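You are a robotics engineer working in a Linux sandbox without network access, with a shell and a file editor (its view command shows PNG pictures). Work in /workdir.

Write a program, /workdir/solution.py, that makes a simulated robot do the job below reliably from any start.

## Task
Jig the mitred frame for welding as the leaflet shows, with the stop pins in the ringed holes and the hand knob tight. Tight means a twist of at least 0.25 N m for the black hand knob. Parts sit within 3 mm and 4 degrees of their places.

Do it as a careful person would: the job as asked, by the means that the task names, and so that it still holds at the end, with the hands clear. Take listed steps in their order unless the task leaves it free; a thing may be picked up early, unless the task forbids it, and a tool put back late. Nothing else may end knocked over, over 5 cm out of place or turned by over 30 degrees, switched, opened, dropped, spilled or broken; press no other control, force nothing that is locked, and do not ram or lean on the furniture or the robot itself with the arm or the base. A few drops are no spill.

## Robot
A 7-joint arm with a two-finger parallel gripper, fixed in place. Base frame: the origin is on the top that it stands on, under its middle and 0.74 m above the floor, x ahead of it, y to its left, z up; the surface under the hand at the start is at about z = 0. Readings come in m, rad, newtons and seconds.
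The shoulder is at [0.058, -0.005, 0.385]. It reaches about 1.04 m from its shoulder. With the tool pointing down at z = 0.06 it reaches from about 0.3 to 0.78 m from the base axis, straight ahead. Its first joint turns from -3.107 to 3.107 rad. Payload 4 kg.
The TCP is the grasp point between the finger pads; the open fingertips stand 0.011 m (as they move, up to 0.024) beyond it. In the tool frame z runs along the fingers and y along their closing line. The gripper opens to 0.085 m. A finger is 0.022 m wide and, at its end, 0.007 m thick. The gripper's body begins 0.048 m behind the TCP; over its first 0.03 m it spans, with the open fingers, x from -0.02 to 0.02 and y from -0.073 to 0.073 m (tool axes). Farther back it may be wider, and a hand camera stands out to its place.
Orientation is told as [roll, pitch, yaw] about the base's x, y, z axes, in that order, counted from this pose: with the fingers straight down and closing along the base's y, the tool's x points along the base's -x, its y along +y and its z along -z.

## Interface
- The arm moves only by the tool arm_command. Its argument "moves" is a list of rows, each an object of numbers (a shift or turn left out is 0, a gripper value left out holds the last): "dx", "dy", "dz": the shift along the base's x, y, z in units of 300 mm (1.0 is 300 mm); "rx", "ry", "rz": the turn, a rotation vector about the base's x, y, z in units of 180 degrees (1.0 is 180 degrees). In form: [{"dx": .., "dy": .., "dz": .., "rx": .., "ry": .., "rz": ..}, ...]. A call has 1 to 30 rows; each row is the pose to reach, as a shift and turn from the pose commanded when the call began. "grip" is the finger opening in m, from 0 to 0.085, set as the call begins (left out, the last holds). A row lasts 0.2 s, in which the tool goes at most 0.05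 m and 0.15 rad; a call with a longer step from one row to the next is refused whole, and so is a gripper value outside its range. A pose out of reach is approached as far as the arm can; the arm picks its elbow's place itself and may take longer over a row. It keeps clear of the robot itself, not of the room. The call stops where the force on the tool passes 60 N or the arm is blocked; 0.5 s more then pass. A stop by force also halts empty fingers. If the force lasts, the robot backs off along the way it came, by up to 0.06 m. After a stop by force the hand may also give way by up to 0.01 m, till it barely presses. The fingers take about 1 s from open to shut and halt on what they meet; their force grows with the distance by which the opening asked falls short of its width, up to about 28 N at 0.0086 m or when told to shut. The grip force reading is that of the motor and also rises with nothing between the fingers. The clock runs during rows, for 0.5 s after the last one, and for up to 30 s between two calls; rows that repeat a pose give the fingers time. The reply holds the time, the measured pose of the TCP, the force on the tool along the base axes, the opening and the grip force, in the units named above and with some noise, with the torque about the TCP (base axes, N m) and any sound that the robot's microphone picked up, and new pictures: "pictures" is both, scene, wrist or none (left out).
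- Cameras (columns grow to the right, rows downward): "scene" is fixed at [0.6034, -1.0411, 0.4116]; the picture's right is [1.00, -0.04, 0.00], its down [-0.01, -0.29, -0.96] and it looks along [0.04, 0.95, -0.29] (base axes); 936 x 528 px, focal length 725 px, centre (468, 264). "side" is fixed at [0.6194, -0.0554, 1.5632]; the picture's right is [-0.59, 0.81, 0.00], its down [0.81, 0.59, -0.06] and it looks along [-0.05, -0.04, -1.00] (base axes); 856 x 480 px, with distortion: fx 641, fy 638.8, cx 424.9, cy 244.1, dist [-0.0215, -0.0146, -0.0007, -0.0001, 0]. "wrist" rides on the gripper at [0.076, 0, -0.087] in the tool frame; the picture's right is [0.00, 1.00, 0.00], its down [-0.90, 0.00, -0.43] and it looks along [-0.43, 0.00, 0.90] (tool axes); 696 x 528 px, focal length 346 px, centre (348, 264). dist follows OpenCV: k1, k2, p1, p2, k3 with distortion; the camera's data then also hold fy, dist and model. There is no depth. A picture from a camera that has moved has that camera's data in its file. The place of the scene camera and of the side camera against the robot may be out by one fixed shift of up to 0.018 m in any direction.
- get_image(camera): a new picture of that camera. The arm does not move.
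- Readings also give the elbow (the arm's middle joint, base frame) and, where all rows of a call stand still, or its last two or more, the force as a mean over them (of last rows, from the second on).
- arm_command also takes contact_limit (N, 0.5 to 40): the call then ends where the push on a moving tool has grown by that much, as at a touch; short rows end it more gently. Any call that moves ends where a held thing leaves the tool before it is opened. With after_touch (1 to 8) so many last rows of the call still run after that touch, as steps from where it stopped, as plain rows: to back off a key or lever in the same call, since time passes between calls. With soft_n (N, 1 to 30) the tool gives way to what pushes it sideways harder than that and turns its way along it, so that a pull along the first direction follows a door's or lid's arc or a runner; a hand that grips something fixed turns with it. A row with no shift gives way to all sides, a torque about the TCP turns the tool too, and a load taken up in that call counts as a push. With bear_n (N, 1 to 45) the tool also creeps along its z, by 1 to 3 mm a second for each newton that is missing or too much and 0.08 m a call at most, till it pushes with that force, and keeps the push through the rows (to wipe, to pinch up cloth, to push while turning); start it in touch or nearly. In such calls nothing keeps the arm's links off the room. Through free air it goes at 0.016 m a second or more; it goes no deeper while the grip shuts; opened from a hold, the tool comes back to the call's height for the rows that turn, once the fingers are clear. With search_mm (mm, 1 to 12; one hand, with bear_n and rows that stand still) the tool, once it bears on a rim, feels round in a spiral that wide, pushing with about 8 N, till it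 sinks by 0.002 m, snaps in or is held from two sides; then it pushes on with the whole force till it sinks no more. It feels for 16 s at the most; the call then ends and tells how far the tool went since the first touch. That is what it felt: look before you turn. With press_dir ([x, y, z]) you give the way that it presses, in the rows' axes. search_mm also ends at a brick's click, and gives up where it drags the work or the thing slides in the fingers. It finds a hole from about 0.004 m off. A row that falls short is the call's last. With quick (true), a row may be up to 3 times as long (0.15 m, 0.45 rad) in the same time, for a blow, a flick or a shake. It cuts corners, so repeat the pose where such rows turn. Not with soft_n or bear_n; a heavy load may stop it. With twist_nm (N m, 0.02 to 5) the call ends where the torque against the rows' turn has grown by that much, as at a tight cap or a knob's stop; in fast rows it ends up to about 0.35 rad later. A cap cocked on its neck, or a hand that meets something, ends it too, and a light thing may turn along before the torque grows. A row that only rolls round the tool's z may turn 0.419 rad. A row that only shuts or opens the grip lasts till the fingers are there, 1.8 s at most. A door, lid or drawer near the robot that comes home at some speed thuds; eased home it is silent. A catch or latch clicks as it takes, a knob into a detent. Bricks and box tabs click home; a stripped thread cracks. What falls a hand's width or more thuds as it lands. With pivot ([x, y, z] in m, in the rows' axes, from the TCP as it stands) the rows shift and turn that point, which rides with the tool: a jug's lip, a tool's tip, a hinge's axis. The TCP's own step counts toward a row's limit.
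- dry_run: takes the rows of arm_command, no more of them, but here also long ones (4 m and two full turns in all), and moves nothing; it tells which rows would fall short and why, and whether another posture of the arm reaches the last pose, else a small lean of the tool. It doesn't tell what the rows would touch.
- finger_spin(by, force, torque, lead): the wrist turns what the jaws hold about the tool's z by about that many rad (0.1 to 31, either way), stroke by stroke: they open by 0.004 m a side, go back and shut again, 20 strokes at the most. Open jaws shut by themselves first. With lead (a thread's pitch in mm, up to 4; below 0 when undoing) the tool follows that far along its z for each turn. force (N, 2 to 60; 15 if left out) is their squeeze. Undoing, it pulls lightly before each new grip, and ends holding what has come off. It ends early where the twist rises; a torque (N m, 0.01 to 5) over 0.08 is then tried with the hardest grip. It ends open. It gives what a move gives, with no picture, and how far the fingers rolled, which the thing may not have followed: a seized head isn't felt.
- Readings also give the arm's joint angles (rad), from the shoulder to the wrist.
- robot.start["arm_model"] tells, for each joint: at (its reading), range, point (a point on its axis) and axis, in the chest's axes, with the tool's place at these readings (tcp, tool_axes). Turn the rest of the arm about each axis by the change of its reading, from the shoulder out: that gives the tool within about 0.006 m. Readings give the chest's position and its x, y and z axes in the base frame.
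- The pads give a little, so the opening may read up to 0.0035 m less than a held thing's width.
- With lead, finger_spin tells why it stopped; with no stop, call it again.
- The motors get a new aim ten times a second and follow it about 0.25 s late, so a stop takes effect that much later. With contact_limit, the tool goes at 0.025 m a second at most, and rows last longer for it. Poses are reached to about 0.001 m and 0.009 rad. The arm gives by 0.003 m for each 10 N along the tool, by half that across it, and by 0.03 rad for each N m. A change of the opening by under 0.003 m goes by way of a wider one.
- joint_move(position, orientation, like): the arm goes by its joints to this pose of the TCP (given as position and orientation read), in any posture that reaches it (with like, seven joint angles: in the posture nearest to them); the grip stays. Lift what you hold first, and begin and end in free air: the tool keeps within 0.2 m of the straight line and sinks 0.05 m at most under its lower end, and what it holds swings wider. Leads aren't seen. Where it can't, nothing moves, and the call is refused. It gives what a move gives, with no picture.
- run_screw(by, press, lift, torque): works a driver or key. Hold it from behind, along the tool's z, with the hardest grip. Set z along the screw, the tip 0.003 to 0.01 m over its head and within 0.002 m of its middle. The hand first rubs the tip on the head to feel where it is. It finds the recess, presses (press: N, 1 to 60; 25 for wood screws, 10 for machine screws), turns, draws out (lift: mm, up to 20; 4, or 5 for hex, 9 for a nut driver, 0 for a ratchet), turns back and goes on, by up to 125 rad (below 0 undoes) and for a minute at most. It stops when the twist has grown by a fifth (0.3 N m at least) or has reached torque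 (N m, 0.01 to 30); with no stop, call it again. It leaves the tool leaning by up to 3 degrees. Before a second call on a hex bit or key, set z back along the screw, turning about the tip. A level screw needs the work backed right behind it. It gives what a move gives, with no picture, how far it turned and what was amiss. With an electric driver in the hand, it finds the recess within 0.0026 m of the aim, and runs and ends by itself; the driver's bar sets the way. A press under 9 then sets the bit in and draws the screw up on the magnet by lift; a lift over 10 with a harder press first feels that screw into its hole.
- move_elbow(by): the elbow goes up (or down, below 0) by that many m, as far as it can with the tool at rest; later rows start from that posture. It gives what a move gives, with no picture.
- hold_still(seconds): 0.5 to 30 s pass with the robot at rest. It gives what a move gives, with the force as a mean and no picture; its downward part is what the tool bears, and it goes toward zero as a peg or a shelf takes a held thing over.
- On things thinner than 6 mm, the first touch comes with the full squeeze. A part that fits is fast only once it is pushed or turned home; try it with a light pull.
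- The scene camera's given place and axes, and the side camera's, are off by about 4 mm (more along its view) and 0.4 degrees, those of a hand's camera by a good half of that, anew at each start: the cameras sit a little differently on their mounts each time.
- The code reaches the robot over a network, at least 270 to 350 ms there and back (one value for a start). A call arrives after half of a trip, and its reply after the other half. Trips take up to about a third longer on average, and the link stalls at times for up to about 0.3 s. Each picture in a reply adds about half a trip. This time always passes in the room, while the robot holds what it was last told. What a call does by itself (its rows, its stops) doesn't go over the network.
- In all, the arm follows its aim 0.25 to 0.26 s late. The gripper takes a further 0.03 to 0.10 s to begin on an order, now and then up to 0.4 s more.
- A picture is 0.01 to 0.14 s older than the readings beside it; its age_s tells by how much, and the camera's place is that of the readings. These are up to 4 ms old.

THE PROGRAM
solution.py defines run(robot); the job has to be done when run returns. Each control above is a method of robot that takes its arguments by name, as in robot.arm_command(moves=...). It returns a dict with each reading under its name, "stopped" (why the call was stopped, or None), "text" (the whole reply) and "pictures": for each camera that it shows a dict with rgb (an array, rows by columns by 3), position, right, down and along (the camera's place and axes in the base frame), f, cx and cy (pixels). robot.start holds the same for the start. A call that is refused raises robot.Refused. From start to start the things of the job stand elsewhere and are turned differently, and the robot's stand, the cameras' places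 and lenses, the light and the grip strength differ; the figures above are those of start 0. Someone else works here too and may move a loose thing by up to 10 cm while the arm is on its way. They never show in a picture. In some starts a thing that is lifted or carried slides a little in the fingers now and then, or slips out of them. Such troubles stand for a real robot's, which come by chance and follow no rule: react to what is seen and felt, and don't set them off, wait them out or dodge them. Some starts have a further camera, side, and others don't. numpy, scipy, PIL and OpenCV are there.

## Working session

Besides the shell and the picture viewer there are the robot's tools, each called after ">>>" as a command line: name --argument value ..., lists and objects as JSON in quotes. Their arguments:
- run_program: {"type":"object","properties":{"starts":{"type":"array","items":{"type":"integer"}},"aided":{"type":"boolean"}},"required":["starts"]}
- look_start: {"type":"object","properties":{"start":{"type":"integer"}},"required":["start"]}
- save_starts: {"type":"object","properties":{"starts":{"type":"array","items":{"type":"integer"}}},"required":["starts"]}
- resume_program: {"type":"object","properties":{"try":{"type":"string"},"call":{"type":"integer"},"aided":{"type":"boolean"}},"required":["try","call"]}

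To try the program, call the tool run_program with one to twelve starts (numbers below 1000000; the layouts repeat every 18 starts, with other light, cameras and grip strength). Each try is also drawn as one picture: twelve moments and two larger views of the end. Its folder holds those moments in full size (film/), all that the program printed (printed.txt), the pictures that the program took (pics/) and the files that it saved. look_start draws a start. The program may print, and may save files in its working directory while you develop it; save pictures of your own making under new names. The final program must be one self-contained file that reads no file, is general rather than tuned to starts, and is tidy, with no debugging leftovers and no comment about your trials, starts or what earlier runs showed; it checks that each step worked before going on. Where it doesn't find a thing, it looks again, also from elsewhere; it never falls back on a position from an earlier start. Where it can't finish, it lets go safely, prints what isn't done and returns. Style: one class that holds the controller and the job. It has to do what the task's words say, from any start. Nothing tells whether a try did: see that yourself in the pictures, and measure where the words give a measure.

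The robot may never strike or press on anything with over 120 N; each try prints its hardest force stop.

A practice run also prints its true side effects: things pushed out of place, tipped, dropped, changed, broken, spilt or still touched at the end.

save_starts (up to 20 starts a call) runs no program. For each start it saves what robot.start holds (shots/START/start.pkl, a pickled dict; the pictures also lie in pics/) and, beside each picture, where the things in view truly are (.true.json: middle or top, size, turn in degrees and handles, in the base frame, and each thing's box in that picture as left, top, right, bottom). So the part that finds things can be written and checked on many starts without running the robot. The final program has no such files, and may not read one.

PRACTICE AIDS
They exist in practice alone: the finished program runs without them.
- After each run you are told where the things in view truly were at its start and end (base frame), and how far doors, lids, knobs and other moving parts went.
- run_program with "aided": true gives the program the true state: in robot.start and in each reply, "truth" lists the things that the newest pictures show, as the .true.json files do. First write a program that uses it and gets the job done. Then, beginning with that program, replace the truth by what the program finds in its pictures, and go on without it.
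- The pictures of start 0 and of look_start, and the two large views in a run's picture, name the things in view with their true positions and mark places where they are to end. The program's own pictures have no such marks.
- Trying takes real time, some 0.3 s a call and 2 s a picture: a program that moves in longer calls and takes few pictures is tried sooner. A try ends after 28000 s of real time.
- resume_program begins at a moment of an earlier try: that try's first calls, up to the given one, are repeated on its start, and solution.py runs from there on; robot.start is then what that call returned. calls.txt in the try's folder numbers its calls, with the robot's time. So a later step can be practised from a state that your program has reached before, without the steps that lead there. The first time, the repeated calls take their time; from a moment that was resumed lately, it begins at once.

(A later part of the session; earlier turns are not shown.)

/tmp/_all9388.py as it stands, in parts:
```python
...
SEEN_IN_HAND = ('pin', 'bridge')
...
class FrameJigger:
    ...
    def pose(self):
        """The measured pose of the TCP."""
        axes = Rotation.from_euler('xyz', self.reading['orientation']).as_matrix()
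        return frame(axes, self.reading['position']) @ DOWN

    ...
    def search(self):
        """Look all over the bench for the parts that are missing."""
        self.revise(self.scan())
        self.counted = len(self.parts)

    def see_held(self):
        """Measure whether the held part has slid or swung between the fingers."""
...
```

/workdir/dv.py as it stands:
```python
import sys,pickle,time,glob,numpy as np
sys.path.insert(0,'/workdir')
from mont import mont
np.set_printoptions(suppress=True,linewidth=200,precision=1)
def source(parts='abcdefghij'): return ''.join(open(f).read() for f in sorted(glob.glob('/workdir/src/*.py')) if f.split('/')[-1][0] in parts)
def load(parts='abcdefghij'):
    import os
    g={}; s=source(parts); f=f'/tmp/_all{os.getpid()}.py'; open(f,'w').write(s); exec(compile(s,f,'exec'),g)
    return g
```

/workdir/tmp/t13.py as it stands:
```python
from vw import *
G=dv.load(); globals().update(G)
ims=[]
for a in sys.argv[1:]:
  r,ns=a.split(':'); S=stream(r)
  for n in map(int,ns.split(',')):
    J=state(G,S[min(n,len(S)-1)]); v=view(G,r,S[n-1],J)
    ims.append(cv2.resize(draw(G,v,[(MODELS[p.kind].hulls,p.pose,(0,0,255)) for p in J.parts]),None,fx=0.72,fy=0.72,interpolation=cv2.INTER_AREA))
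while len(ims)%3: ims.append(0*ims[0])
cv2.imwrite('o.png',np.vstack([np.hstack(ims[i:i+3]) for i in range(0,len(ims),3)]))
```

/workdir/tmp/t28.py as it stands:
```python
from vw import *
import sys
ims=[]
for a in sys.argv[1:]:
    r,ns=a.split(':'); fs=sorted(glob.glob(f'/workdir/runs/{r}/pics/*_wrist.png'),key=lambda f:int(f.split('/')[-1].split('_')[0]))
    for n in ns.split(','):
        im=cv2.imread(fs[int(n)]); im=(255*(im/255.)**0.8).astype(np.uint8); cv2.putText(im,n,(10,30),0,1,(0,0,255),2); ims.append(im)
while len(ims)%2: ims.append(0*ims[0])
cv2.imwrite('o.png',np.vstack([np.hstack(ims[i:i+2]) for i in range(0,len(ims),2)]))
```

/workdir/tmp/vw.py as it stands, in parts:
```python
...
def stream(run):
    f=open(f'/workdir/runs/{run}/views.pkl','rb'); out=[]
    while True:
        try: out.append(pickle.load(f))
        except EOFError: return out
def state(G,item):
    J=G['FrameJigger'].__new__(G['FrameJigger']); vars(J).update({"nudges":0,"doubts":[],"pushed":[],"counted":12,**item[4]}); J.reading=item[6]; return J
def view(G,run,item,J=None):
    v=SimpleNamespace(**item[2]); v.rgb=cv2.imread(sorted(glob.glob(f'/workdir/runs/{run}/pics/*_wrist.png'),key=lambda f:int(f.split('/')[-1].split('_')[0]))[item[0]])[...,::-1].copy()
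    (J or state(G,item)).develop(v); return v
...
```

```bash
cd /workdir; tmp/show.sh 025_start102 | sed -n 8,40p; tmp/show.sh 025_start101 | grep -n -B6 -A3 "fingers met"; cd tmp; python3 - <<'E'
from vw import *
S=stream('025_start101')
for n in (47,48,49,50,51):
    print(n,S[n-1][1],[(t['centre'],t['yaw']) for t in S[n-1][5] if 'long' in t['name']])
E
python3 t13.py 025_start101:48,49,50; sed -n 1,12p /workdir/src/a_geometry.py; grep -n "^STAND " -A3 /workdir/src/a_geometry.py
```

```text
[ 142.7 c57 v18]  held saw(-0.2,0.4) -0.9deg q0.99 kept err(0.2,0.8,0.4) tilt 0/0
[ 155.9 c66 v18]  let go (100.4,-99.6,9.6)
[ 171.1 c75 v20] inspect pin (271.1,-94.4,30.8) moved(0.2,0.1,0.0) q0.96 err(0.3,-0.3,0.8) tilt 0/0 known 12
[ 171.1 c76 v20]  plan pin lean7 roll4 grip(1.2,0.0,21.9) open43 slide0 goal(150.0,0.0,10.0) err(0.3,-0.3,0.8) tilt 0/0
[ 176.2 c79 v21]  plan pin lean7 roll-5 grip(1.2,0.0,21.9) open43 slide0 goal(150.0,0.0,10.0) err(0.3,-0.3,0.8) tilt 0/0
[ 188.2 c86 v21]  picked w 0.0249 T [0.02, -0.06, 0.02]
[ 195.5 c88 v22]  held saw(10.0,2.5) -18.0deg q0.90 UPDATED err(3.5,-8.4,14.9) tilt 18/1
      c91 arm_command {'bear_n': 10, 'search_mm': 4, 'press_dir': [0, 0, -1]} stopped in row 4: it sank and bears again, or is held from two sides F [0.0, 0.0, 0.9] w 0.0244
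[ 209.5 c93 v23]  held saw(-1.8,0.4) -4.9deg q0.95 UPDATED err(0.8,-1.6,15.7) tilt 5/15
      c96 arm_command {'bear_n': 10, 'search_mm': 4, 'press_dir': [0, 0, -1]} stopped in row 4: it sank and bears again, or is held from two sides F [-0.8, 0.5, 1.2] w 0.0244
[ 227.9 c98 v24]  held saw(-0.6,0.0) -0.5deg q0.95 kept err(1.4,-2.7,14.9) tilt 0/15
      c102 arm_command {'bear_n': 10, 'search_mm': 4, 'press_dir': [0, 0, -1]} stopped in row 4: it sank and bears again, or is held from two sides F [0.3, 0.6, 0.0] w 0.0244
   TROUBLE the pin would not go down c103
[ 240.9 c105 v25]  held saw(-0.7,0.0) -0.7deg q0.94 kept err(1.4,-2.6,15.2) tilt 0/14
[ 258.0 c107 v26]  held saw(-0.3,0.2) 1.6deg q0.85 kept err(-0.3,-3.3,15.1) tilt 0/14
      c109 arm_command {'bear_n': 10, 'search_mm': 4, 'press_dir': [0, 0, -1]} stopped in row 4: it sank and bears again, or is held from two sides F [0.1, 0.9, 0.8] w 0.0244
[ 280.9 c110 v26]  let go (251.9,-266.3,-32.8)
[ 292.3 c118 v28] inspect pin (58.4,-571.7,9.9) moved(0.3,-9.6,3.1) q0.98 err(-0.3,-0.2,1.0) tilt 90/90 known 12
[ 292.3 c119 v28]  plan pin lean45 roll3 grip(14.8,-0.0,26.8) open43 slide0 goal(-150.0,0.0,10.0) err(-0.3,-0.2,1.0) tilt 90/90
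[ 299.7 c122 v29]  plan pin lean45 roll3 grip(14.8,-0.0,26.8) open43 slide0 goal(-150.0,0.0,10.0) err(-0.3,0.1,1.0) tilt 90/90
[ 314.8 c132 v29]  picked w 0.0242 T [0.04, 0.0, 0.0]
[ 327.0 c135 v30]  held saw(-0.7,0.3) -0.1deg q0.96 kept err(0.8,-0.7,0.6) tilt 0/0
[ 334.0 c139 v30]  let go (-150.1,-0.3,9.5)
[ 347.7 c147 v32] inspect pin (482.6,-194.7,30.8) moved(-0.1,-0.1,-0.0) q0.91 err(-0.5,0.2,0.8) tilt 0/0 known 12
[ 347.7 c148 v32]  plan pin lean0 roll-4 grip(0.0,0.0,22.0) open43 slide0 goal(100.0,100.0,10.0) err(-0.5,0.2,0.8) tilt 0/0
[ 354.0 c151 v33]  plan pin lean0 roll-5 grip(0.0,0.0,22.0) open43 slide0 goal(100.0,100.0,10.0) err(-0.4,0.3,0.8) tilt 0/0
[ 366.0 c158 v33]  picked w 0.0246 T [-0.01, 0.02, 0.01]
[ 370.7 c160 v34]  held saw(-0.2,0.5) -1.4deg q1.00 kept err(-0.3,0.3,0.5) tilt 0/1
[ 382.4 c168 v34]  let go (99.7,99.8,10.2)
[ 396.8 c176 v36] inspect pin (503.9,-65.8,30.8) moved(0.1,0.1,0.0) q0.98 err(-0.1,0.3,0.8) tilt 0/0 known 12
[ 396.8 c177 v36]  plan pin lean0 roll4 grip(0.0,-0.0,22.0) open43 slide0 goal(150.0,0.0,10.0) err(-0.1,0.3,0.8) tilt 0/0
[ 402.4 c180 v37]  plan pin lean0 roll-1 grip(0.0,0.0,22.0) open43 slide0 goal(150.0,0.0,10.0) err(-0.1,0.3,0.8) tilt 0/0
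[ 415.3 c188 v37]  picked w 0.0241 T [-0.03, -0.01, -0.02]
47-[ 468.7 c231 v44]  held saw(-0.3,0.5) -0.0deg q0.96 kept err(0.4,0.3,-0.8) tilt 0/0
48-[ 476.9 c236 v44]  let go (-100.6,-99.7,10.1)
49-[ 490.4 c244 v46] verified [0, 2, 2, 1, 1]
50-[ 502.7 c251 v48] inspect long (745.9,-247.7,12.2) moved(0.6,0.1,0.0) q0.74 err(0.6,0.0,-0.8) tilt 0/0 dyaw 0.4 known 12
51-[ 502.7 c252 v48]  plan long lean7 roll64 grip(-2.0,0.0,16.4) open43 slide0 goal(-0.0,75.0,12.5) err(0.6,0.0,-0.8) tilt 0/0 dyaw 0.4
52-[ 509.9 c255 v49]  plan long lean7 roll64 grip(-2.0,-0.0,16.4) open43 slide0 goal(-0.0,75.0,12.5) err(0.4,0.1,-0.8) tilt 0/0 dyaw 0.4
53:   TROUBLE the fingers met something on the way to the long c257
54-[ 526.5 c265 v51] inspect long (746.3,-247.7,12.2) moved(49.8,55.6,0.0) q0.83 err(1.4,0.0,-0.8) tilt 0/0 dyaw 0.2 known 12
55-[ 526.5 c266 v51]  plan long lean14 roll62 grip(-4.0,-0.0,16.0) open43 slide0 goal(-0.0,75.0,12.5) err(1.4,0.0,-0.8) tilt 0/0 dyaw 0.2
56-[ 532.4 c269 v52]  plan long lean14 roll62 grip(-4.0,0.0,16.0) open43 slide0 goal(-0.0,75.0,12.5) err(1.1,0.1,-0.8) tilt 0/0 dyaw 0.1
47 248 [([0.746, -0.248, 0.013], 41.0), ([0.877, -0.285, 0.013], 70.0)]
48 251 [([0.746, -0.248, 0.013], 41.0), ([0.877, -0.285, 0.013], 70.0)]
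49 254 [([0.746, -0.248, 0.013], 41.0), ([0.877, -0.285, 0.013], 70.0)]
50 262 [([0.795, -0.193, 0.013], 42.0), ([0.877, -0.285, 0.013], 70.0)]
51 265 [([0.795, -0.193, 0.013], 42.0), ([0.877, -0.285, 0.013], 70.0)]
"""Jig a mitred frame for welding: six stop pins, four tubes, the clamp bridge and the hand knob.

Everything is found with the wrist camera by fitting the outlines of the known parts. Poses are
4 x 4 matrices in the base frame, lengths are in metres. A solid is (pose, half sizes, corner radius).
"""
from contextlib import suppress
from functools import lru_cache
from itertools import islice, product
from operator import itemgetter
from types import SimpleNamespace

import cv2
180:STAND = [box((-0.095, -0.127, 0.065), (0.118, 0.218, 0.101)), post(0.12, 0.0, 0.065),
181-         post(0.05, 0.1, 0.44, x=0.06), post(0.045, 0.1, 0.115, -0.055, 0.173), post(0.027, 0.1, 1.0, -0.055, 0.173)]
182-PADS = shift(z=0.012)
183-
```

View /workdir/tmp/o.png

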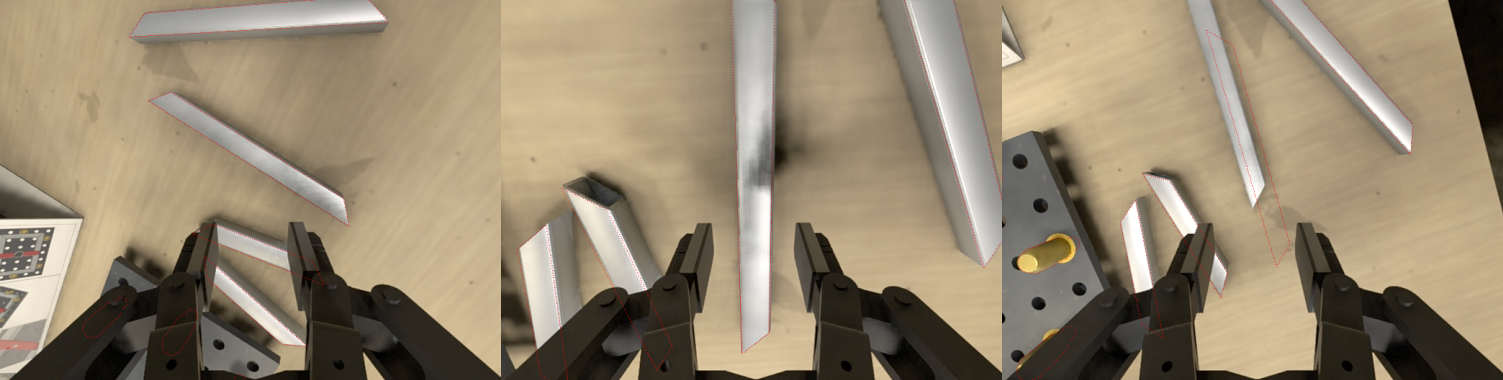

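```bash
cd /workdir; grep -H "held " runs/*/dev.txt | grep -v "left the tool" | python3 -c "
import sys,re
for l in sys.stdin:
    m=re.search(r'err\(([-\d.]+),([-\d.]+),([-\d.]+)\) tilt (\d+)/(\d+)',l)
    if not m: continue
    e=list(map(float,m.groups()))
    if 'UPDATED' in l or max(map(abs,e[:3]))>2.5: print(l.strip()[5:])
" | cut -c1-150; grep -c "held " runs/*/dev.txt | awk -F: '{s+=$2} END {print s}'; cat tmp/t15.py | head -30; ls tmp/*.py
```

```text
011_start21/dev.txt:[ 361.0 c198 v51]  held (-9.3,0.0,-1.0) [ 0.   0.8 -0. ] err(-10.0,0.2,-7.1) tilt 2/167
011_start21/dev.txt:[ 376.2 c207 v52]  held (3.6,0.0,1.0) [ 0.  -0.9  0. ] err(-7.4,-0.2,-3.5) tilt 0/151
011_start21/dev.txt:[ 392.6 c216 v53]  held (0.5,-0.1,0.3) [-0.  -0.4 -0. ] err(-7.5,-0.3,-4.3) tilt 0/144
011_start21/dev.txt:[ 415.5 c227 v54]  held (1.9,0.0,0.6) [ 0.  -0.6  0. ] err(-5.2,2.5,-1.6) tilt 1/147
011_start21/dev.txt:[ 542.9 c306 v63]  held (4.7,-0.0,1.1) [-0. -1.  0.] err(13.4,-0.1,1.0) tilt 1/25
011_start21/dev.txt:[ 561.1 c315 v64]  held (0.0,0.0,0.0) [0. 0. 0.] err(14.4,-0.4,-3.6) tilt 0/2
011_start21/dev.txt:[ 571.7 c321 v65]  held (0.0,0.0,0.0) [0. 0. 0.] err(15.1,0.3,-3.8) tilt 0/1
011_start21/dev.txt:[ 590.5 c330 v66]  held (0.0,0.0,0.0) [0. 0. 0.] err(12.4,-7.2,-3.8) tilt 0/1
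011_start21/dev.txt:[ 709.6 c407 v77]  held (0.0,0.0,0.0) [0. 0. 0.] err(-6.0,0.4,-24.0) tilt 0/90
011_start21/dev.txt:[ 736.0 c415 v78]  held (0.0,0.0,0.0) [0. 0. 0.] err(-6.3,0.7,-24.1) tilt 0/90
011_start21/dev.txt:[ 768.8 c428 v79]  held (0.0,0.0,0.0) [0. 0. 0.] err(-6.6,0.2,-24.6) tilt 0/90
011_start21/dev.txt:[ 806.0 c441 v80]  held (0.0,0.0,0.0) [0. 0. 0.] err(-5.3,2.8,-24.3) tilt 0/90
011_start21/dev.txt:[ 934.8 c515 v98]  held (-3.1,0.0,-1.2) [ 0.   1.3 -0. ] err(-3.1,0.4,-4.0) tilt 2/1
011_start21/dev.txt:[ 962.5 c524 v99]  held (0.0,0.0,0.0) [-0. -0.  0.] err(-2.9,0.3,-31.5) tilt 1/0
011_start21/dev.txt:[ 988.7 c532 v100]  held (0.0,0.0,0.0) [-0. -0.  0.] err(-3.6,-0.2,-32.1) tilt 1/0
011_start21/dev.txt:[1018.0 c539 v101]  held (0.0,0.0,0.0) [-0. -0.  0.] err(-2.1,1.2,-31.4) tilt 1/0
011_start21/dev.txt:[1081.6 c583 v105]  held (-3.0,-0.1,-0.9) [-0.  1. -0.] err(-3.8,-0.0,-1.0) tilt 3/14
011_start21/dev.txt:[1109.1 c592 v106]  held (-4.0,-0.1,-1.4) [-0.   1.4  0. ] err(-14.3,0.4,-8.5) tilt 3/18
011_start21/dev.txt:[1127.7 c599 v107]  held (0.4,-0.1,-0.1) [-0.   0.5  0. ] err(-14.1,0.7,-8.1) tilt 0/14
011_start21/dev.txt:[1158.0 c607 v108]  held (0.5,0.0,-0.1) [-0.   0.4  0. ] err(-12.5,6.5,-8.6) tilt 0/12
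011_start21/dev.txt:[1267.4 c676 v118]  held (0.0,0.0,0.0) [0. 0. 0.] err(18.3,-0.1,-22.6) tilt 0/86
011_start21/dev.txt:[1296.5 c686 v119]  held (0.0,0.0,0.0) [0. 0. 0.] err(18.3,-0.2,-22.3) tilt 0/87
011_start21/dev.txt:[1322.0 c693 v120]  held (0.0,0.0,0.0) [0. 0. 0.] err(18.5,-0.1,-23.2) tilt 0/87
011_start21/dev.txt:[1361.3 c707 v121]  held (0.0,0.0,0.0) [0. 0. 0.] err(9.0,-15.9,-21.5) tilt 0/83
011_start22/dev.txt:[ 287.4 c164 v41]  held (-2.8,-0.0,-1.0) [-0.   1.2  0. ] err(-2.3,-2.7,0.2) tilt 2/23
011_start22/dev.txt:[ 314.6 c173 v42]  held (-2.8,-0.0,-1.0) [-0.   1.2 -0. ] err(-8.7,-8.7,-9.3) tilt 2/14
011_start22/dev.txt:[ 340.4 c182 v43]  held (0.0,0.0,0.0) [ 0.  0. -0.] err(-10.7,-9.9,-8.3) tilt 3/2
011_start22/dev.txt:[ 369.5 c193 v44]  held (8.0,0.1,-2.0) [-0.   6.4  0. ] err(-1.5,-6.2,-6.9) tilt 7/2
011_start22/dev.txt:[ 526.9 c286 v58]  held (0.0,0.0,0.0) [0. 0. 0.] err(3.4,0.7,-21.2) tilt 0/91
011_start22/dev.txt:[ 575.6 c318 v63]  held (0.0,0.0,0.0) [0. 0. 0.] err(-14.2,-14.1,-21.2) tilt 0/90
011_start22/dev.txt:[ 599.5 c324 v64]  held (0.0,0.0,0.0) [0. 0. 0.] err(-14.3,-14.2,-20.5) tilt 0/90
011_start22/dev.txt:[ 624.6 c331 v65]  held (0.0,0.0,0.0) [0. 0. 0.] err(-13.9,-14.2,-21.0) tilt 0/90
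011_start22/dev.txt:[ 662.1 c344 v66]  held (0.0,0.0,0.0) [0. 0. 0.] err(-4.7,-18.6,-20.6) tilt 0/89
011_start22/dev.txt:[ 742.5 c394 v73]  held (8.2,0.0,-1.0) [ 0.   5.9 -0. ] err(-2.7,-2.7,-8.0) tilt 6/4
011_start22/dev.txt:[ 769.7 c403 v74]  held (9.6,0.1,-0.2) [-0.   3.7 -0. ] err(7.6,6.7,-4.7) tilt 5/37
011_start22/dev.txt:[ 804.1 c414 v75]  held (-0.4,0.0,0.2) [ 0.  -2.1  0. ] err(3.2,9.9,-9.9) tilt 3/92
011_start22/dev.txt:[ 957.8 c505 v96]  held (-2.4,-0.1,-0.9) [-0.  1.  0.] err(-3.3,-3.4,0.1) tilt 2/26
011_start22/dev.txt:[ 975.1 c514 v97]  held (12.9,0.0,0.5) [-0.   2.4 -0. ] err(0.8,1.6,-13.8) tilt 2/26
011_start22/dev.txt:[1003.1 c523 v98]  held (3.3,0.2,6.3) [-0. -0.  0.] err(4.4,3.9,-19.7) tilt 0/59
011_start22/dev.txt:[1033.5 c530 v99]  held (0.0,0.0,0.0) [0. 0. 0.] err(1.2,5.9,-19.5) tilt 0/60
011_start22/dev.txt:[1084.4 c561 v103]  held (-0.7,0.0,-0.8) [-0.  -0.6  0. ] err(-5.9,-3.0,-0.6) tilt 0/26
011_start22/dev.txt:[1101.4 c569 v104]  held (0.6,0.0,0.1) [-0.  -0.2  0. ] err(-9.3,-4.2,-3.3) tilt 5/41
011_start22/dev.txt:[1112.9 c574 v105]  held (0.0,0.0,0.0) [-0. -0. -0.] err(-9.7,-3.6,-3.7) tilt 2/44
011_start22/dev.txt:[1136.1 c581 v106]  held (1.9,0.0,-1.7) [-0.   3.5  0. ] err(-2.7,7.2,-4.1) tilt 4/47
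011_start22/dev.txt:[1218.7 c625 v111]  held (-7.4,0.1,-0.9) [-0.   0.9  0. ] err(-8.6,-4.0,1.4) tilt 6/12
011_start22/dev.txt:[1238.1 c634 v112]  held (0.0,0.0,0.0) [-0.  0.  0.] err(-13.0,-5.9,-7.4) tilt 2/15
011_start22/dev.txt:[1262.8 c642 v113]  held (-10.4,-0.1,-1.4) [-0.   0.5  0. ] err(-16.3,12.3,1.6) tilt 2/14
011_start28/dev.txt:[ 336.8 c185 v44]  held (-6.0,0.0,2.1) [-0.  -5.2 -0. ] err(-1.2,-2.1,-3.2) tilt 5/9
011_start28/dev.txt:[ 521.6 c280 v64]  held (0.0,0.0,0.0) [-0. -0. -0.] err(-1.2,-4.7,-8.2) tilt 1/28
011_start28/dev.txt:[ 590.5 c325 v70]  held (-3.7,0.2,-1.3) [0.  1.5 0. ] err(-2.7,-3.0,-2.6) tilt 3/14
011_start28/dev.txt:[ 617.8 c334 v71]  held (-1.5,-0.0,-0.7) [-0.   0.8 -0. ] err(-4.8,-4.8,-2.6) tilt 2/28
011_start28/dev.txt:[ 645.1 c343 v72]  held (-0.0,-0.0,-0.3) [-0.   0.4 -0. ] err(-5.1,-4.7,-3.0) tilt 2/26
011_start28/dev.txt:[ 680.4 c354 v73]  held (-0.1,-0.0,-0.3) [-0.   0.5  0. ] err(-1.9,-7.6,-2.2) tilt 1/24
011_start28/dev.txt:[ 813.2 c431 v92]  held (-3.7,-0.0,2.6) [ 0.  -6.9  0. ] err(-0.7,-1.4,-4.2) tilt 7/11
011_start28/dev.txt:[ 925.5 c500 v101]  held (1.7,0.1,0.5) [ 0.  -0.4 -0. ] err(1.2,4.1,-6.7) tilt 2/24
011_start28/dev.txt:[ 952.1 c509 v102]  held (0.0,0.0,0.0) [ 0. -0.  0.] err(1.7,2.7,-15.0) tilt 2/25
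011_start28/dev.txt:[ 975.3 c515 v103]  held (0.0,0.0,0.0) [ 0. -0.  0.] err(1.5,2.6,-14.7) tilt 2/25
011_start28/dev.txt:[1002.1 c523 v104]  held (-10.6,0.0,-1.7) [ 0.   1.1 -0. ] err(1.5,-6.5,-12.1) tilt 2/24
012_start21/dev.txt:[ 483.5 c269 v50]  held (-0.1,-0.1,-2.6) [-0.   0.6 -0.1] err(-0.4,-0.5,5.2) tilt 1/0 dyaw -0.1
012_start21/dev.txt:[ 518.8 c283 v51]  held (-0.1,0.0,-1.5) [-0.   0.6  0. ] err(-0.1,0.1,5.1) tilt 1/0 dyaw 0.3
012_start21/dev.txt:[ 549.1 c293 v52]  held (-0.1,0.0,-1.3) [0.  0.7 0. ] err(-0.3,0.3,5.2) tilt 0/0 dyaw 0.4
012_start21/dev.txt:[ 623.4 c331 v57]  held (-0.1,-0.0,-4.1) [-0.   0.8  0.1] err(-1.0,1.0,4.3) tilt 0/1 dyaw 0.1
012_start21/dev.txt:[ 647.0 c341 v58]  held (-0.1,-0.0,-0.9) [-0.   0.8 -0.1] err(-0.7,1.1,5.2) tilt 0/0 dyaw -0.0
012_start21/dev.txt:[ 717.0 c375 v63]  held (-0.2,-0.0,-4.8) [-0.   0.9 -0. ] err(-0.0,-0.3,4.4) tilt 1/0 dyaw -0.3
012_start21/dev.txt:[ 784.0 c408 v68]  held (-0.2,-0.0,-4.1) [-0.  1.  0.] err(-1.1,1.5,4.5) tilt 1/1 dyaw -0.1
012_start21/dev.txt:[ 811.9 c421 v69]  held (0.0,-0.0,0.7) [-0.   0.1 -0.1] err(-0.9,0.9,5.9) tilt 0/0 dyaw 0.3
012_start21/dev.txt:[ 846.9 c435 v70]  held (-0.1,0.0,-1.3) [ 0.   0.6 -0. ] err(-0.9,1.4,5.2) tilt 0/0 dyaw -0.1
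012_start21/dev.txt:[ 877.8 c450 v71]  held (-0.1,-0.0,-0.5) [0. 1. 0.] err(-0.9,1.0,4.2) tilt 1/0 dyaw -0.2
012_start21/dev.txt:[ 936.0 c482 v76]  held (-0.2,-0.0,-4.3) [-0.  1.  0.] err(0.2,0.6,4.9) tilt 1/1 dyaw -0.1
012_start21/dev.txt:[1006.5 c517 v81]  held (-0.2,-0.0,-4.7) [-0.   0.9 -0. ] err(0.0,0.8,5.1) tilt 1/0 dyaw 0.3
012_start21/dev.txt:[1155.2 c598 v92]  held (-0.2,-0.1,-3.6) [-0.   1.4  0. ] err(-0.9,1.4,3.8) tilt 1/0 dyaw -0.0
012_start21/dev.txt:[1232.2 c636 v97]  held (-0.2,-0.2,-3.0) [-0.   2.2  0. ] err(-1.2,1.2,3.2) tilt 2/0 dyaw -0.0
012_start21/dev.txt:[1452.8 c763 v125]  held (-3.6,-0.1,-0.2) [ -0.  -11.6  -0. ] err(-8.2,-1.1,-3.8) tilt 12/9
012_start21/dev.txt:[1456.6 c766 v126]  held (2.3,-0.0,-1.3) [-0.   2.7 -0. ] err(-6.1,-0.0,-1.8) tilt 9/9
012_start21/dev.txt:[1461.7 c768 v127]  held (-0.4,0.1,0.1) [ 0.  -1.8  0. ] err(-4.6,3.3,-3.3) tilt 2/16
012_start22/dev.txt:[ 431.2 c237 v43]  held (-0.2,-0.3,-5.3) [-0.   0.6 -0.1] err(0.0,-0.0,5.2) tilt 0/0 dyaw 0.2
012_start22/dev.txt:[ 501.4 c273 v48]  held (-0.3,-0.4,-5.3) [-0.   0.7 -0.1] err(-0.6,-2.8,5.3) tilt 1/0 dyaw -0.1
012_start22/dev.txt:[ 530.4 c287 v49]  held (-0.0,-0.0,-2.0) [-0.  -0.1  0. ] err(-0.8,-3.0,6.4) tilt 0/0 dyaw 0.3
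012_start22/dev.txt:[ 557.5 c295 v50]  held (-0.1,-0.1,-1.8) [-0.   0.1 -0. ] err(-0.4,-3.1,5.9) tilt 0/0 dyaw 0.4
012_start22/dev.txt:[ 586.8 c304 v51]  held (7.1,0.0,-2.1) [ 0.  -1.1  0. ] err(-0.5,4.1,6.7) tilt 1/0 dyaw 0.0
012_start22/dev.txt:[ 593.4 c306 v52]  held (1.6,0.1,-0.4) [ 0.  -2.7  0. ] err(-0.0,6.2,6.5) tilt 3/1 dyaw 0.2
012_start22/dev.txt:[ 625.0 c318 v53]  held (-0.2,0.1,0.6) [ 0.  -4.8 -0. ] err(0.4,4.3,7.1) tilt 4/0 dyaw 0.3
012_start22/dev.txt:[ 656.6 c330 v54]  held (-0.6,0.0,1.2) [ 0.  -4.7 -0.1] err(0.0,2.2,6.9) tilt 4/0 dyaw 0.2
012_start22/dev.txt:[ 690.2 c343 v55]  held (-0.8,-0.3,0.9) [-0. -4.  0.] err(-0.0,1.2,5.9) tilt 4/0 dyaw -0.1
012_start22/dev.txt:[ 694.0 c345 v56]  held (-0.5,0.1,1.0) [ 0.   0.9 -0.1] err(-0.1,0.3,4.8) tilt 1/4 dyaw -0.1
012_start22/dev.txt:[ 725.5 c357 v57]  held (-0.0,0.1,0.1) [ 0.  -2.1 -0. ] err(-0.0,-0.6,4.6) tilt 2/0 dyaw 0.1
012_start22/dev.txt:[ 756.9 c369 v58]  held (-0.7,-0.0,0.8) [ 0.  -1.5 -0.1] err(-0.5,-1.4,4.2) tilt 2/0 dyaw 0.1
012_start22/dev.txt:[ 785.3 c378 v59]  held (8.6,-0.2,1.6) [-0.  -4.6  0. ] err(-0.3,7.2,5.5) tilt 4/1 dyaw 0.1
012_start22/dev.txt:[ 788.8 c380 v60]  held (-1.3,0.1,1.7) [ 0.   2.4 -0. ] err(-0.2,6.1,4.1) tilt 2/4 dyaw 0.1
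012_start22/dev.txt:[ 814.1 c387 v61]  held (-0.5,0.0,0.6) [ 0.  -1.4  0. ] err(-0.5,5.5,2.8) tilt 1/1 dyaw 0.3
012_start22/dev.txt:[ 840.7 c395 v62]  held (-0.5,0.0,0.5) [ 0.  -1.5 -0.1] err(-0.6,5.4,2.6) tilt 1/1 dyaw 0.4
012_start22/dev.txt:[ 868.4 c403 v63]  held (-1.5,-0.0,1.5) [ 0.   1.4 -0.1] err(-1.0,3.7,0.7) tilt 2/1 dyaw 0.2
012_start22/dev.txt:[ 871.7 c405 v64]  held (0.9,0.1,-0.7) [-0.  -1.   0.1] err(-0.4,4.4,1.9) tilt 1/1 dyaw 0.2
012_start22/dev.txt:[ 899.4 c414 v65]  held (0.1,-0.0,-0.2) [-0.  -0.3  0. ] err(-0.4,5.2,1.9) tilt 0/0 dyaw 0.2
012_start22/dev.txt:[ 925.9 c422 v66]  held (0.3,-0.0,-0.3) [-0.  -0.7  0. ] err(-0.2,4.9,2.5) tilt 1/0 dyaw 0.4
012_start22/dev.txt:[ 955.9 c432 v67]  held (-0.6,-0.0,0.4) [ 0.  -1.2 -0.1] err(-0.6,4.1,2.1) tilt 1/1 dyaw 0.4
012_start22/dev.txt:[ 959.1 c434 v68]  held (0.5,0.0,-0.3) [ 0.  -0.6 -0. ] err(-0.3,4.8,2.3) tilt 1/2 dyaw 0.1
012_start22/dev.txt:[ 987.2 c443 v69]  held (0.4,0.0,-0.2) [-0.  -1.5  0. ] err(0.1,4.5,3.0) tilt 1/1 dyaw 0.4
012_start22/dev.txt:[1018.8 c455 v70]  held (-0.5,-0.1,0.3) [-0.1 -0.4  0.1] err(-0.4,3.9,2.3) tilt 1/1 dyaw 0.5
013_start21/dev.txt:[ 993.1 c560 v92]  held saw(0.8,2.0) 3.6deg q0.79 UPDATED err(1.4,1.5,0.1) tilt 3/4 dyaw 0.1
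013_start21/dev.txt:[1062.5 c603 v99]  held saw(3.1,-0.9) 12.5deg q0.65 UPDATED err(3.1,3.1,1.4) tilt 12/0
013_start21/dev.txt:[1093.6 c614 v100]  held saw(-1.0,-0.9) -0.2deg q0.69 kept err(2.7,3.1,1.3) tilt 0/9
013_start22/dev.txt:[ 659.0 c376 v66]  held saw(2.4,-1.3) -0.7deg q0.94 UPDATED err(3.7,0.3,0.4) tilt 0/0 dyaw -0.2
013_start22/dev.txt:[ 708.5 c405 v71]  held saw(-2.8,0.0) -27.0deg q0.40 UPDATED err(-4.4,0.6,15.3) tilt 27/0 dyaw 0.2
013_start22/dev.txt:[ 740.0 c415 v72]  held saw(10.2,5.2) -19.6deg q0.63 UPDATED err(2.3,0.3,13.0) tilt 19/10 dyaw 0.7
013_start22/dev.txt:[ 759.6 c426 v73]  held saw(0.2,0.2) 3.5deg q0.84 kept err(1.0,0.0,4.3) tilt 3/9 dyaw 0.8
013_start22/dev.txt:[ 778.9 c436 v74]  held saw(0.0,0.1) 2.4deg q0.84 kept err(1.0,0.5,3.3) tilt 3/8 dyaw 0.3
013_start22/dev.txt:[ 788.8 c439 v75]  held saw(2.1,2.2) -4.0deg q0.84 UPDATED err(-0.3,3.4,5.2) tilt 4/10 dyaw 0.3
018_start54/dev.txt:[ 596.4 c324 v54]  held saw(2.0,1.0) -0.6deg q0.98 UPDATED err(0.2,0.1,-0.0) tilt 1/1
019_start77/dev.txt:[ 185.0 c58 v18]  held saw(-0.4,2.9) -5.7deg q0.81 UPDATED err(0.4,0.3,0.3) tilt 90/87
019_start81/dev.txt:[ 983.9 c528 v82]  held saw(0.3,1.3) 7.8deg q0.42 UPDATED err(0.8,0.8,-0.3) tilt 7/8 dyaw -0.7
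020_start56/dev.txt:[ 206.3 c88 v22]  held saw(-0.9,-0.1) -6.2deg q0.86 UPDATED err(0.0,-0.8,-0.6) tilt 6/5
021_start56/dev.txt:[1048.5 c568 v12]  held saw(0.0,3.0) 0.7deg q0.75 UPDATED err(-0.2,-0.3,0.1) tilt 1/1 dyaw 0.0
025_start102/dev.txt:[ 195.5 c88 v22]  held saw(10.0,2.5) -18.0deg q0.90 UPDATED err(3.5,-8.4,14.9) tilt 18/1
025_start102/dev.txt:[ 209.5 c93 v23]  held saw(-1.8,0.4) -4.9deg q0.95 UPDATED err(0.8,-1.6,15.7) tilt 5/15
025_start102/dev.txt:[ 227.9 c98 v24]  held saw(-0.6,0.0) -0.5deg q0.95 kept err(1.4,-2.7,14.9) tilt 0/15
025_start102/dev.txt:[ 240.9 c105 v25]  held saw(-0.7,0.0) -0.7deg q0.94 kept err(1.4,-2.6,15.2) tilt 0/14
025_start102/dev.txt:[ 258.0 c107 v26]  held saw(-0.3,0.2) 1.6deg q0.85 kept err(-0.3,-3.3,15.1) tilt 0/14
339
# replay every tube inspection: python3 t15.py run...
from vw import *
import re,time
G=dv.load(); globals().update(G)
np.set_printoptions(suppress=True,precision=1,linewidth=200)
for r in sys.argv[1:]:
    S=stream(r)
    for line in open(f'/workdir/runs/{r}/dev.txt'):
        m=re.search(r'v(\d+)\] inspect (long|short) \(([^)]*)\) moved\(([^)]*)\)',line)
        if not m: continue
        n=int(m[1]); kind=m[2]; J=state(G,S[n-1])
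        for p in J.parts: p.on_side=False; p.put_off=False
        part=min([p for p in J.parts if p.kind==kind],key=lambda p:np.linalg.norm(p.pose[:3,3]*1000-eval(m[3])))
        V=[view(G,r,S[k-1],J) for k in (n-1,n)]; it=iter(V)
        J.look_at=lambda *a,**k: next(it); e=[]; J.noted3=e.append; J.fits_=None
        t0=time.time(); f,_=J.inspect(part)
        if f is None: print(r,n,kind,'NOT FOUND'); continue
        t=true_pose(G,S[n-1],kind,f.pose)
        print(r,n,kind,f'q{f.share:.2f} ends',np.round(e,2).tolist(),'SIDE' if f.on_side else 'flat','err',(f.pose[:3,3]-t['centre'])@f.pose[:3,:3]*1000,f'pitch {np.degrees(np.arcsin(abs(f.pose[2,0]))):.0f} true tilt',t['tilt'],t['foot_top_z'],
          [round(max(x[0] for x in J.fits_ if x[2]==s),2) for s in (False,True)] if J.fits_ else '',f'{time.time()-t0:.1f}s')
tmp/c1.py
tmp/c2.py
tmp/c3.py
tmp/c4.py
tmp/e1.py
tmp/e10.py
tmp/e11.py
tmp/e12.py
tmp/e13.py
tmp/e14.py
tmp/e15.py
tmp/e16.py
tmp/e2.py
tmp/e3.py
tmp/e4.py
tmp/e5.py
tmp/e6.py
tmp/e7.py
tmp/e8.py
tmp/e9.py
tmp/ed.py
tmp/h1.py
tmp/h2.py
tmp/h3.py
tmp/h4.py
tmp/hooks_v2.py
tmp/k1.py
tmp/k2.py
tmp/k3.py
tmp/ks.py
tmp/p1.py
tmp/p10.py
tmp/p11.py
tmp/p12.py
tmp/p2.py
tmp/p3.py
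tmp/p4.py
tmp/p5.py
tmp/p6.py
tmp/p7.py
tmp/p8.py
tmp/p9.py
tmp/r1.py
tmp/r2.py
tmp/r3.py
tmp/s1.py
tmp/st.py
tmp/t1.py
tmp/t10.py
tmp/t11.py
tmp/t12.py
tmp/t13.py
tmp/t14.py
tmp/t15.py
tmp/t16.py
tmp/t17.py
tmp/t18.py
tmp/t19.py
tmp/t2.py
tmp/t20.py
tmp/t21.py
tmp/t22.py
tmp/t23.py
tmp/t24.py
tmp/t25.py
tmp/t26.py
tmp/t27.py
tmp/t28.py
tmp/t29.py
tmp/t3.py
tmp/t30.py
tmp/t31.py
tmp/t32.py
tmp/t34.py
tmp/t35.py
tmp/t36.py
tmp/t37.py
tmp/t4.py
tmp/t5.py
tmp/t6.py
tmp/t7.py
tmp/t8.py
tmp/t9.py
tmp/v1.py
tmp/v10.py
tmp/v2.py
tmp/v3.py
tmp/v4.py
tmp/v5.py
tmp/v6.py
tmp/v7.py
tmp/v8.py
tmp/v9.py
tmp/vw.py
```

```bash
cd /workdir/tmp; cat > t38.py <<'E'
# replay see_held over runs: prints estimate error vs truth
from vw import *
import re,time
G=dv.load(); globals().update(G); np.set_printoptions(suppress=True,precision=1,linewidth=200)
verbose='-v' in sys.argv
errs=[]
for r in [a for a in sys.argv[1:] if a!='-v']:
    S=stream(r)
    for line in open(f'/workdir/runs/{r}/dev.txt'):
        m=re.search(r'v(\d+)\]  held ',line)
        if not m: continue
        n=int(m[1]); it=S[n-1]; J=state(G,it)
        if J.held is None or J.held.kind not in SEEN_IN_HAND: continue
        v=view(G,r,it,J); J.take_view=lambda: v; kind=J.held.kind
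        T=[t for t in it[5] if kind in t['name']]
        if not T: continue
        b=J.pose@J.hold; t=min(T,key=lambda t:np.linalg.norm(t['centre']-b[:3,3]))
        q=[]; J.noted2=lambda p,m: q.append(m); t0=time.time(); J.see_held(); a=J.pose@J.hold
        f=lambda p:((p[:3,3]-t['centre'])*1000, np.degrees(np.arccos(p[2,2].clip(-1,1))))
        (e0,t0_),(e1,t1)=f(b),f(a); errs.append(np.linalg.norm(e1))
        if verbose or np.linalg.norm(e1)>2.5 or np.linalg.norm(e0)>2.5 or not np.allclose(a,b): print(r,n,kind,'before',e0,f'{t0_:.0f}','after',e1,f'{t1:.0f}','true',t['tilt'],f'q{q[0]:.2f} {time.time()-t0:.1f}s')
print(len(errs),np.mean(errs))
E
python3 t38.py 013_start21 013_start22 018_start54 019_start77 019_start81 020_start56 025_start102 025_start101 ; python3 t28.py 025_start102:18,22,23,24
```

```text
013_start21 92 bridge before [0.5 0.8 3.6] 0 after [1.4 1.5 0.1] 3 true 4 q0.89 0.2s
018_start54 54 pin before [-0.3 -0.1  2. ] 0 after [ 0.2  0.1 -0. ] 1 true 1 q1.08 0.2s
019_start77 18 pin before [0.6 0.7 2.6] 90 after [0.4 0.3 0.3] 90 true 87 q0.91 0.2s
019_start81 82 bridge before [-0.4  0.2  4.5] 1 after [ 0.8  0.8 -0.3] 7 true 8 q0.52 0.2s
020_start56 22 pin before [ 1.8  0.1 -0.8] 0 after [ 0.  -0.8 -0.6] 6 true 5 q0.96 0.2s
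025_start102 22 pin before [ 0.9 -2.4 18.1] 0 after [ 3.5 -8.4 14.9] 18 true 1 q1.00 0.2s
025_start102 23 pin before [ 1.8 -4.  17.3] 1 after [ 0.8 -1.6 15.7] 5 true 15 q1.05 0.2s
025_start102 24 pin before [ 1.4 -2.7 14.9] 0 after [ 1.4 -2.7 14.9] 0 true 15 q1.05 0.2s
025_start102 25 pin before [ 1.4 -2.6 15.2] 0 after [ 1.4 -2.6 15.2] 0 true 14 q1.04 0.2s
025_start102 26 pin before [-0.3 -3.3 15.1] 0 after [-0.3 -3.3 15.1] 0 true 14 q0.95 0.2s
64 1.9882724336316948
```

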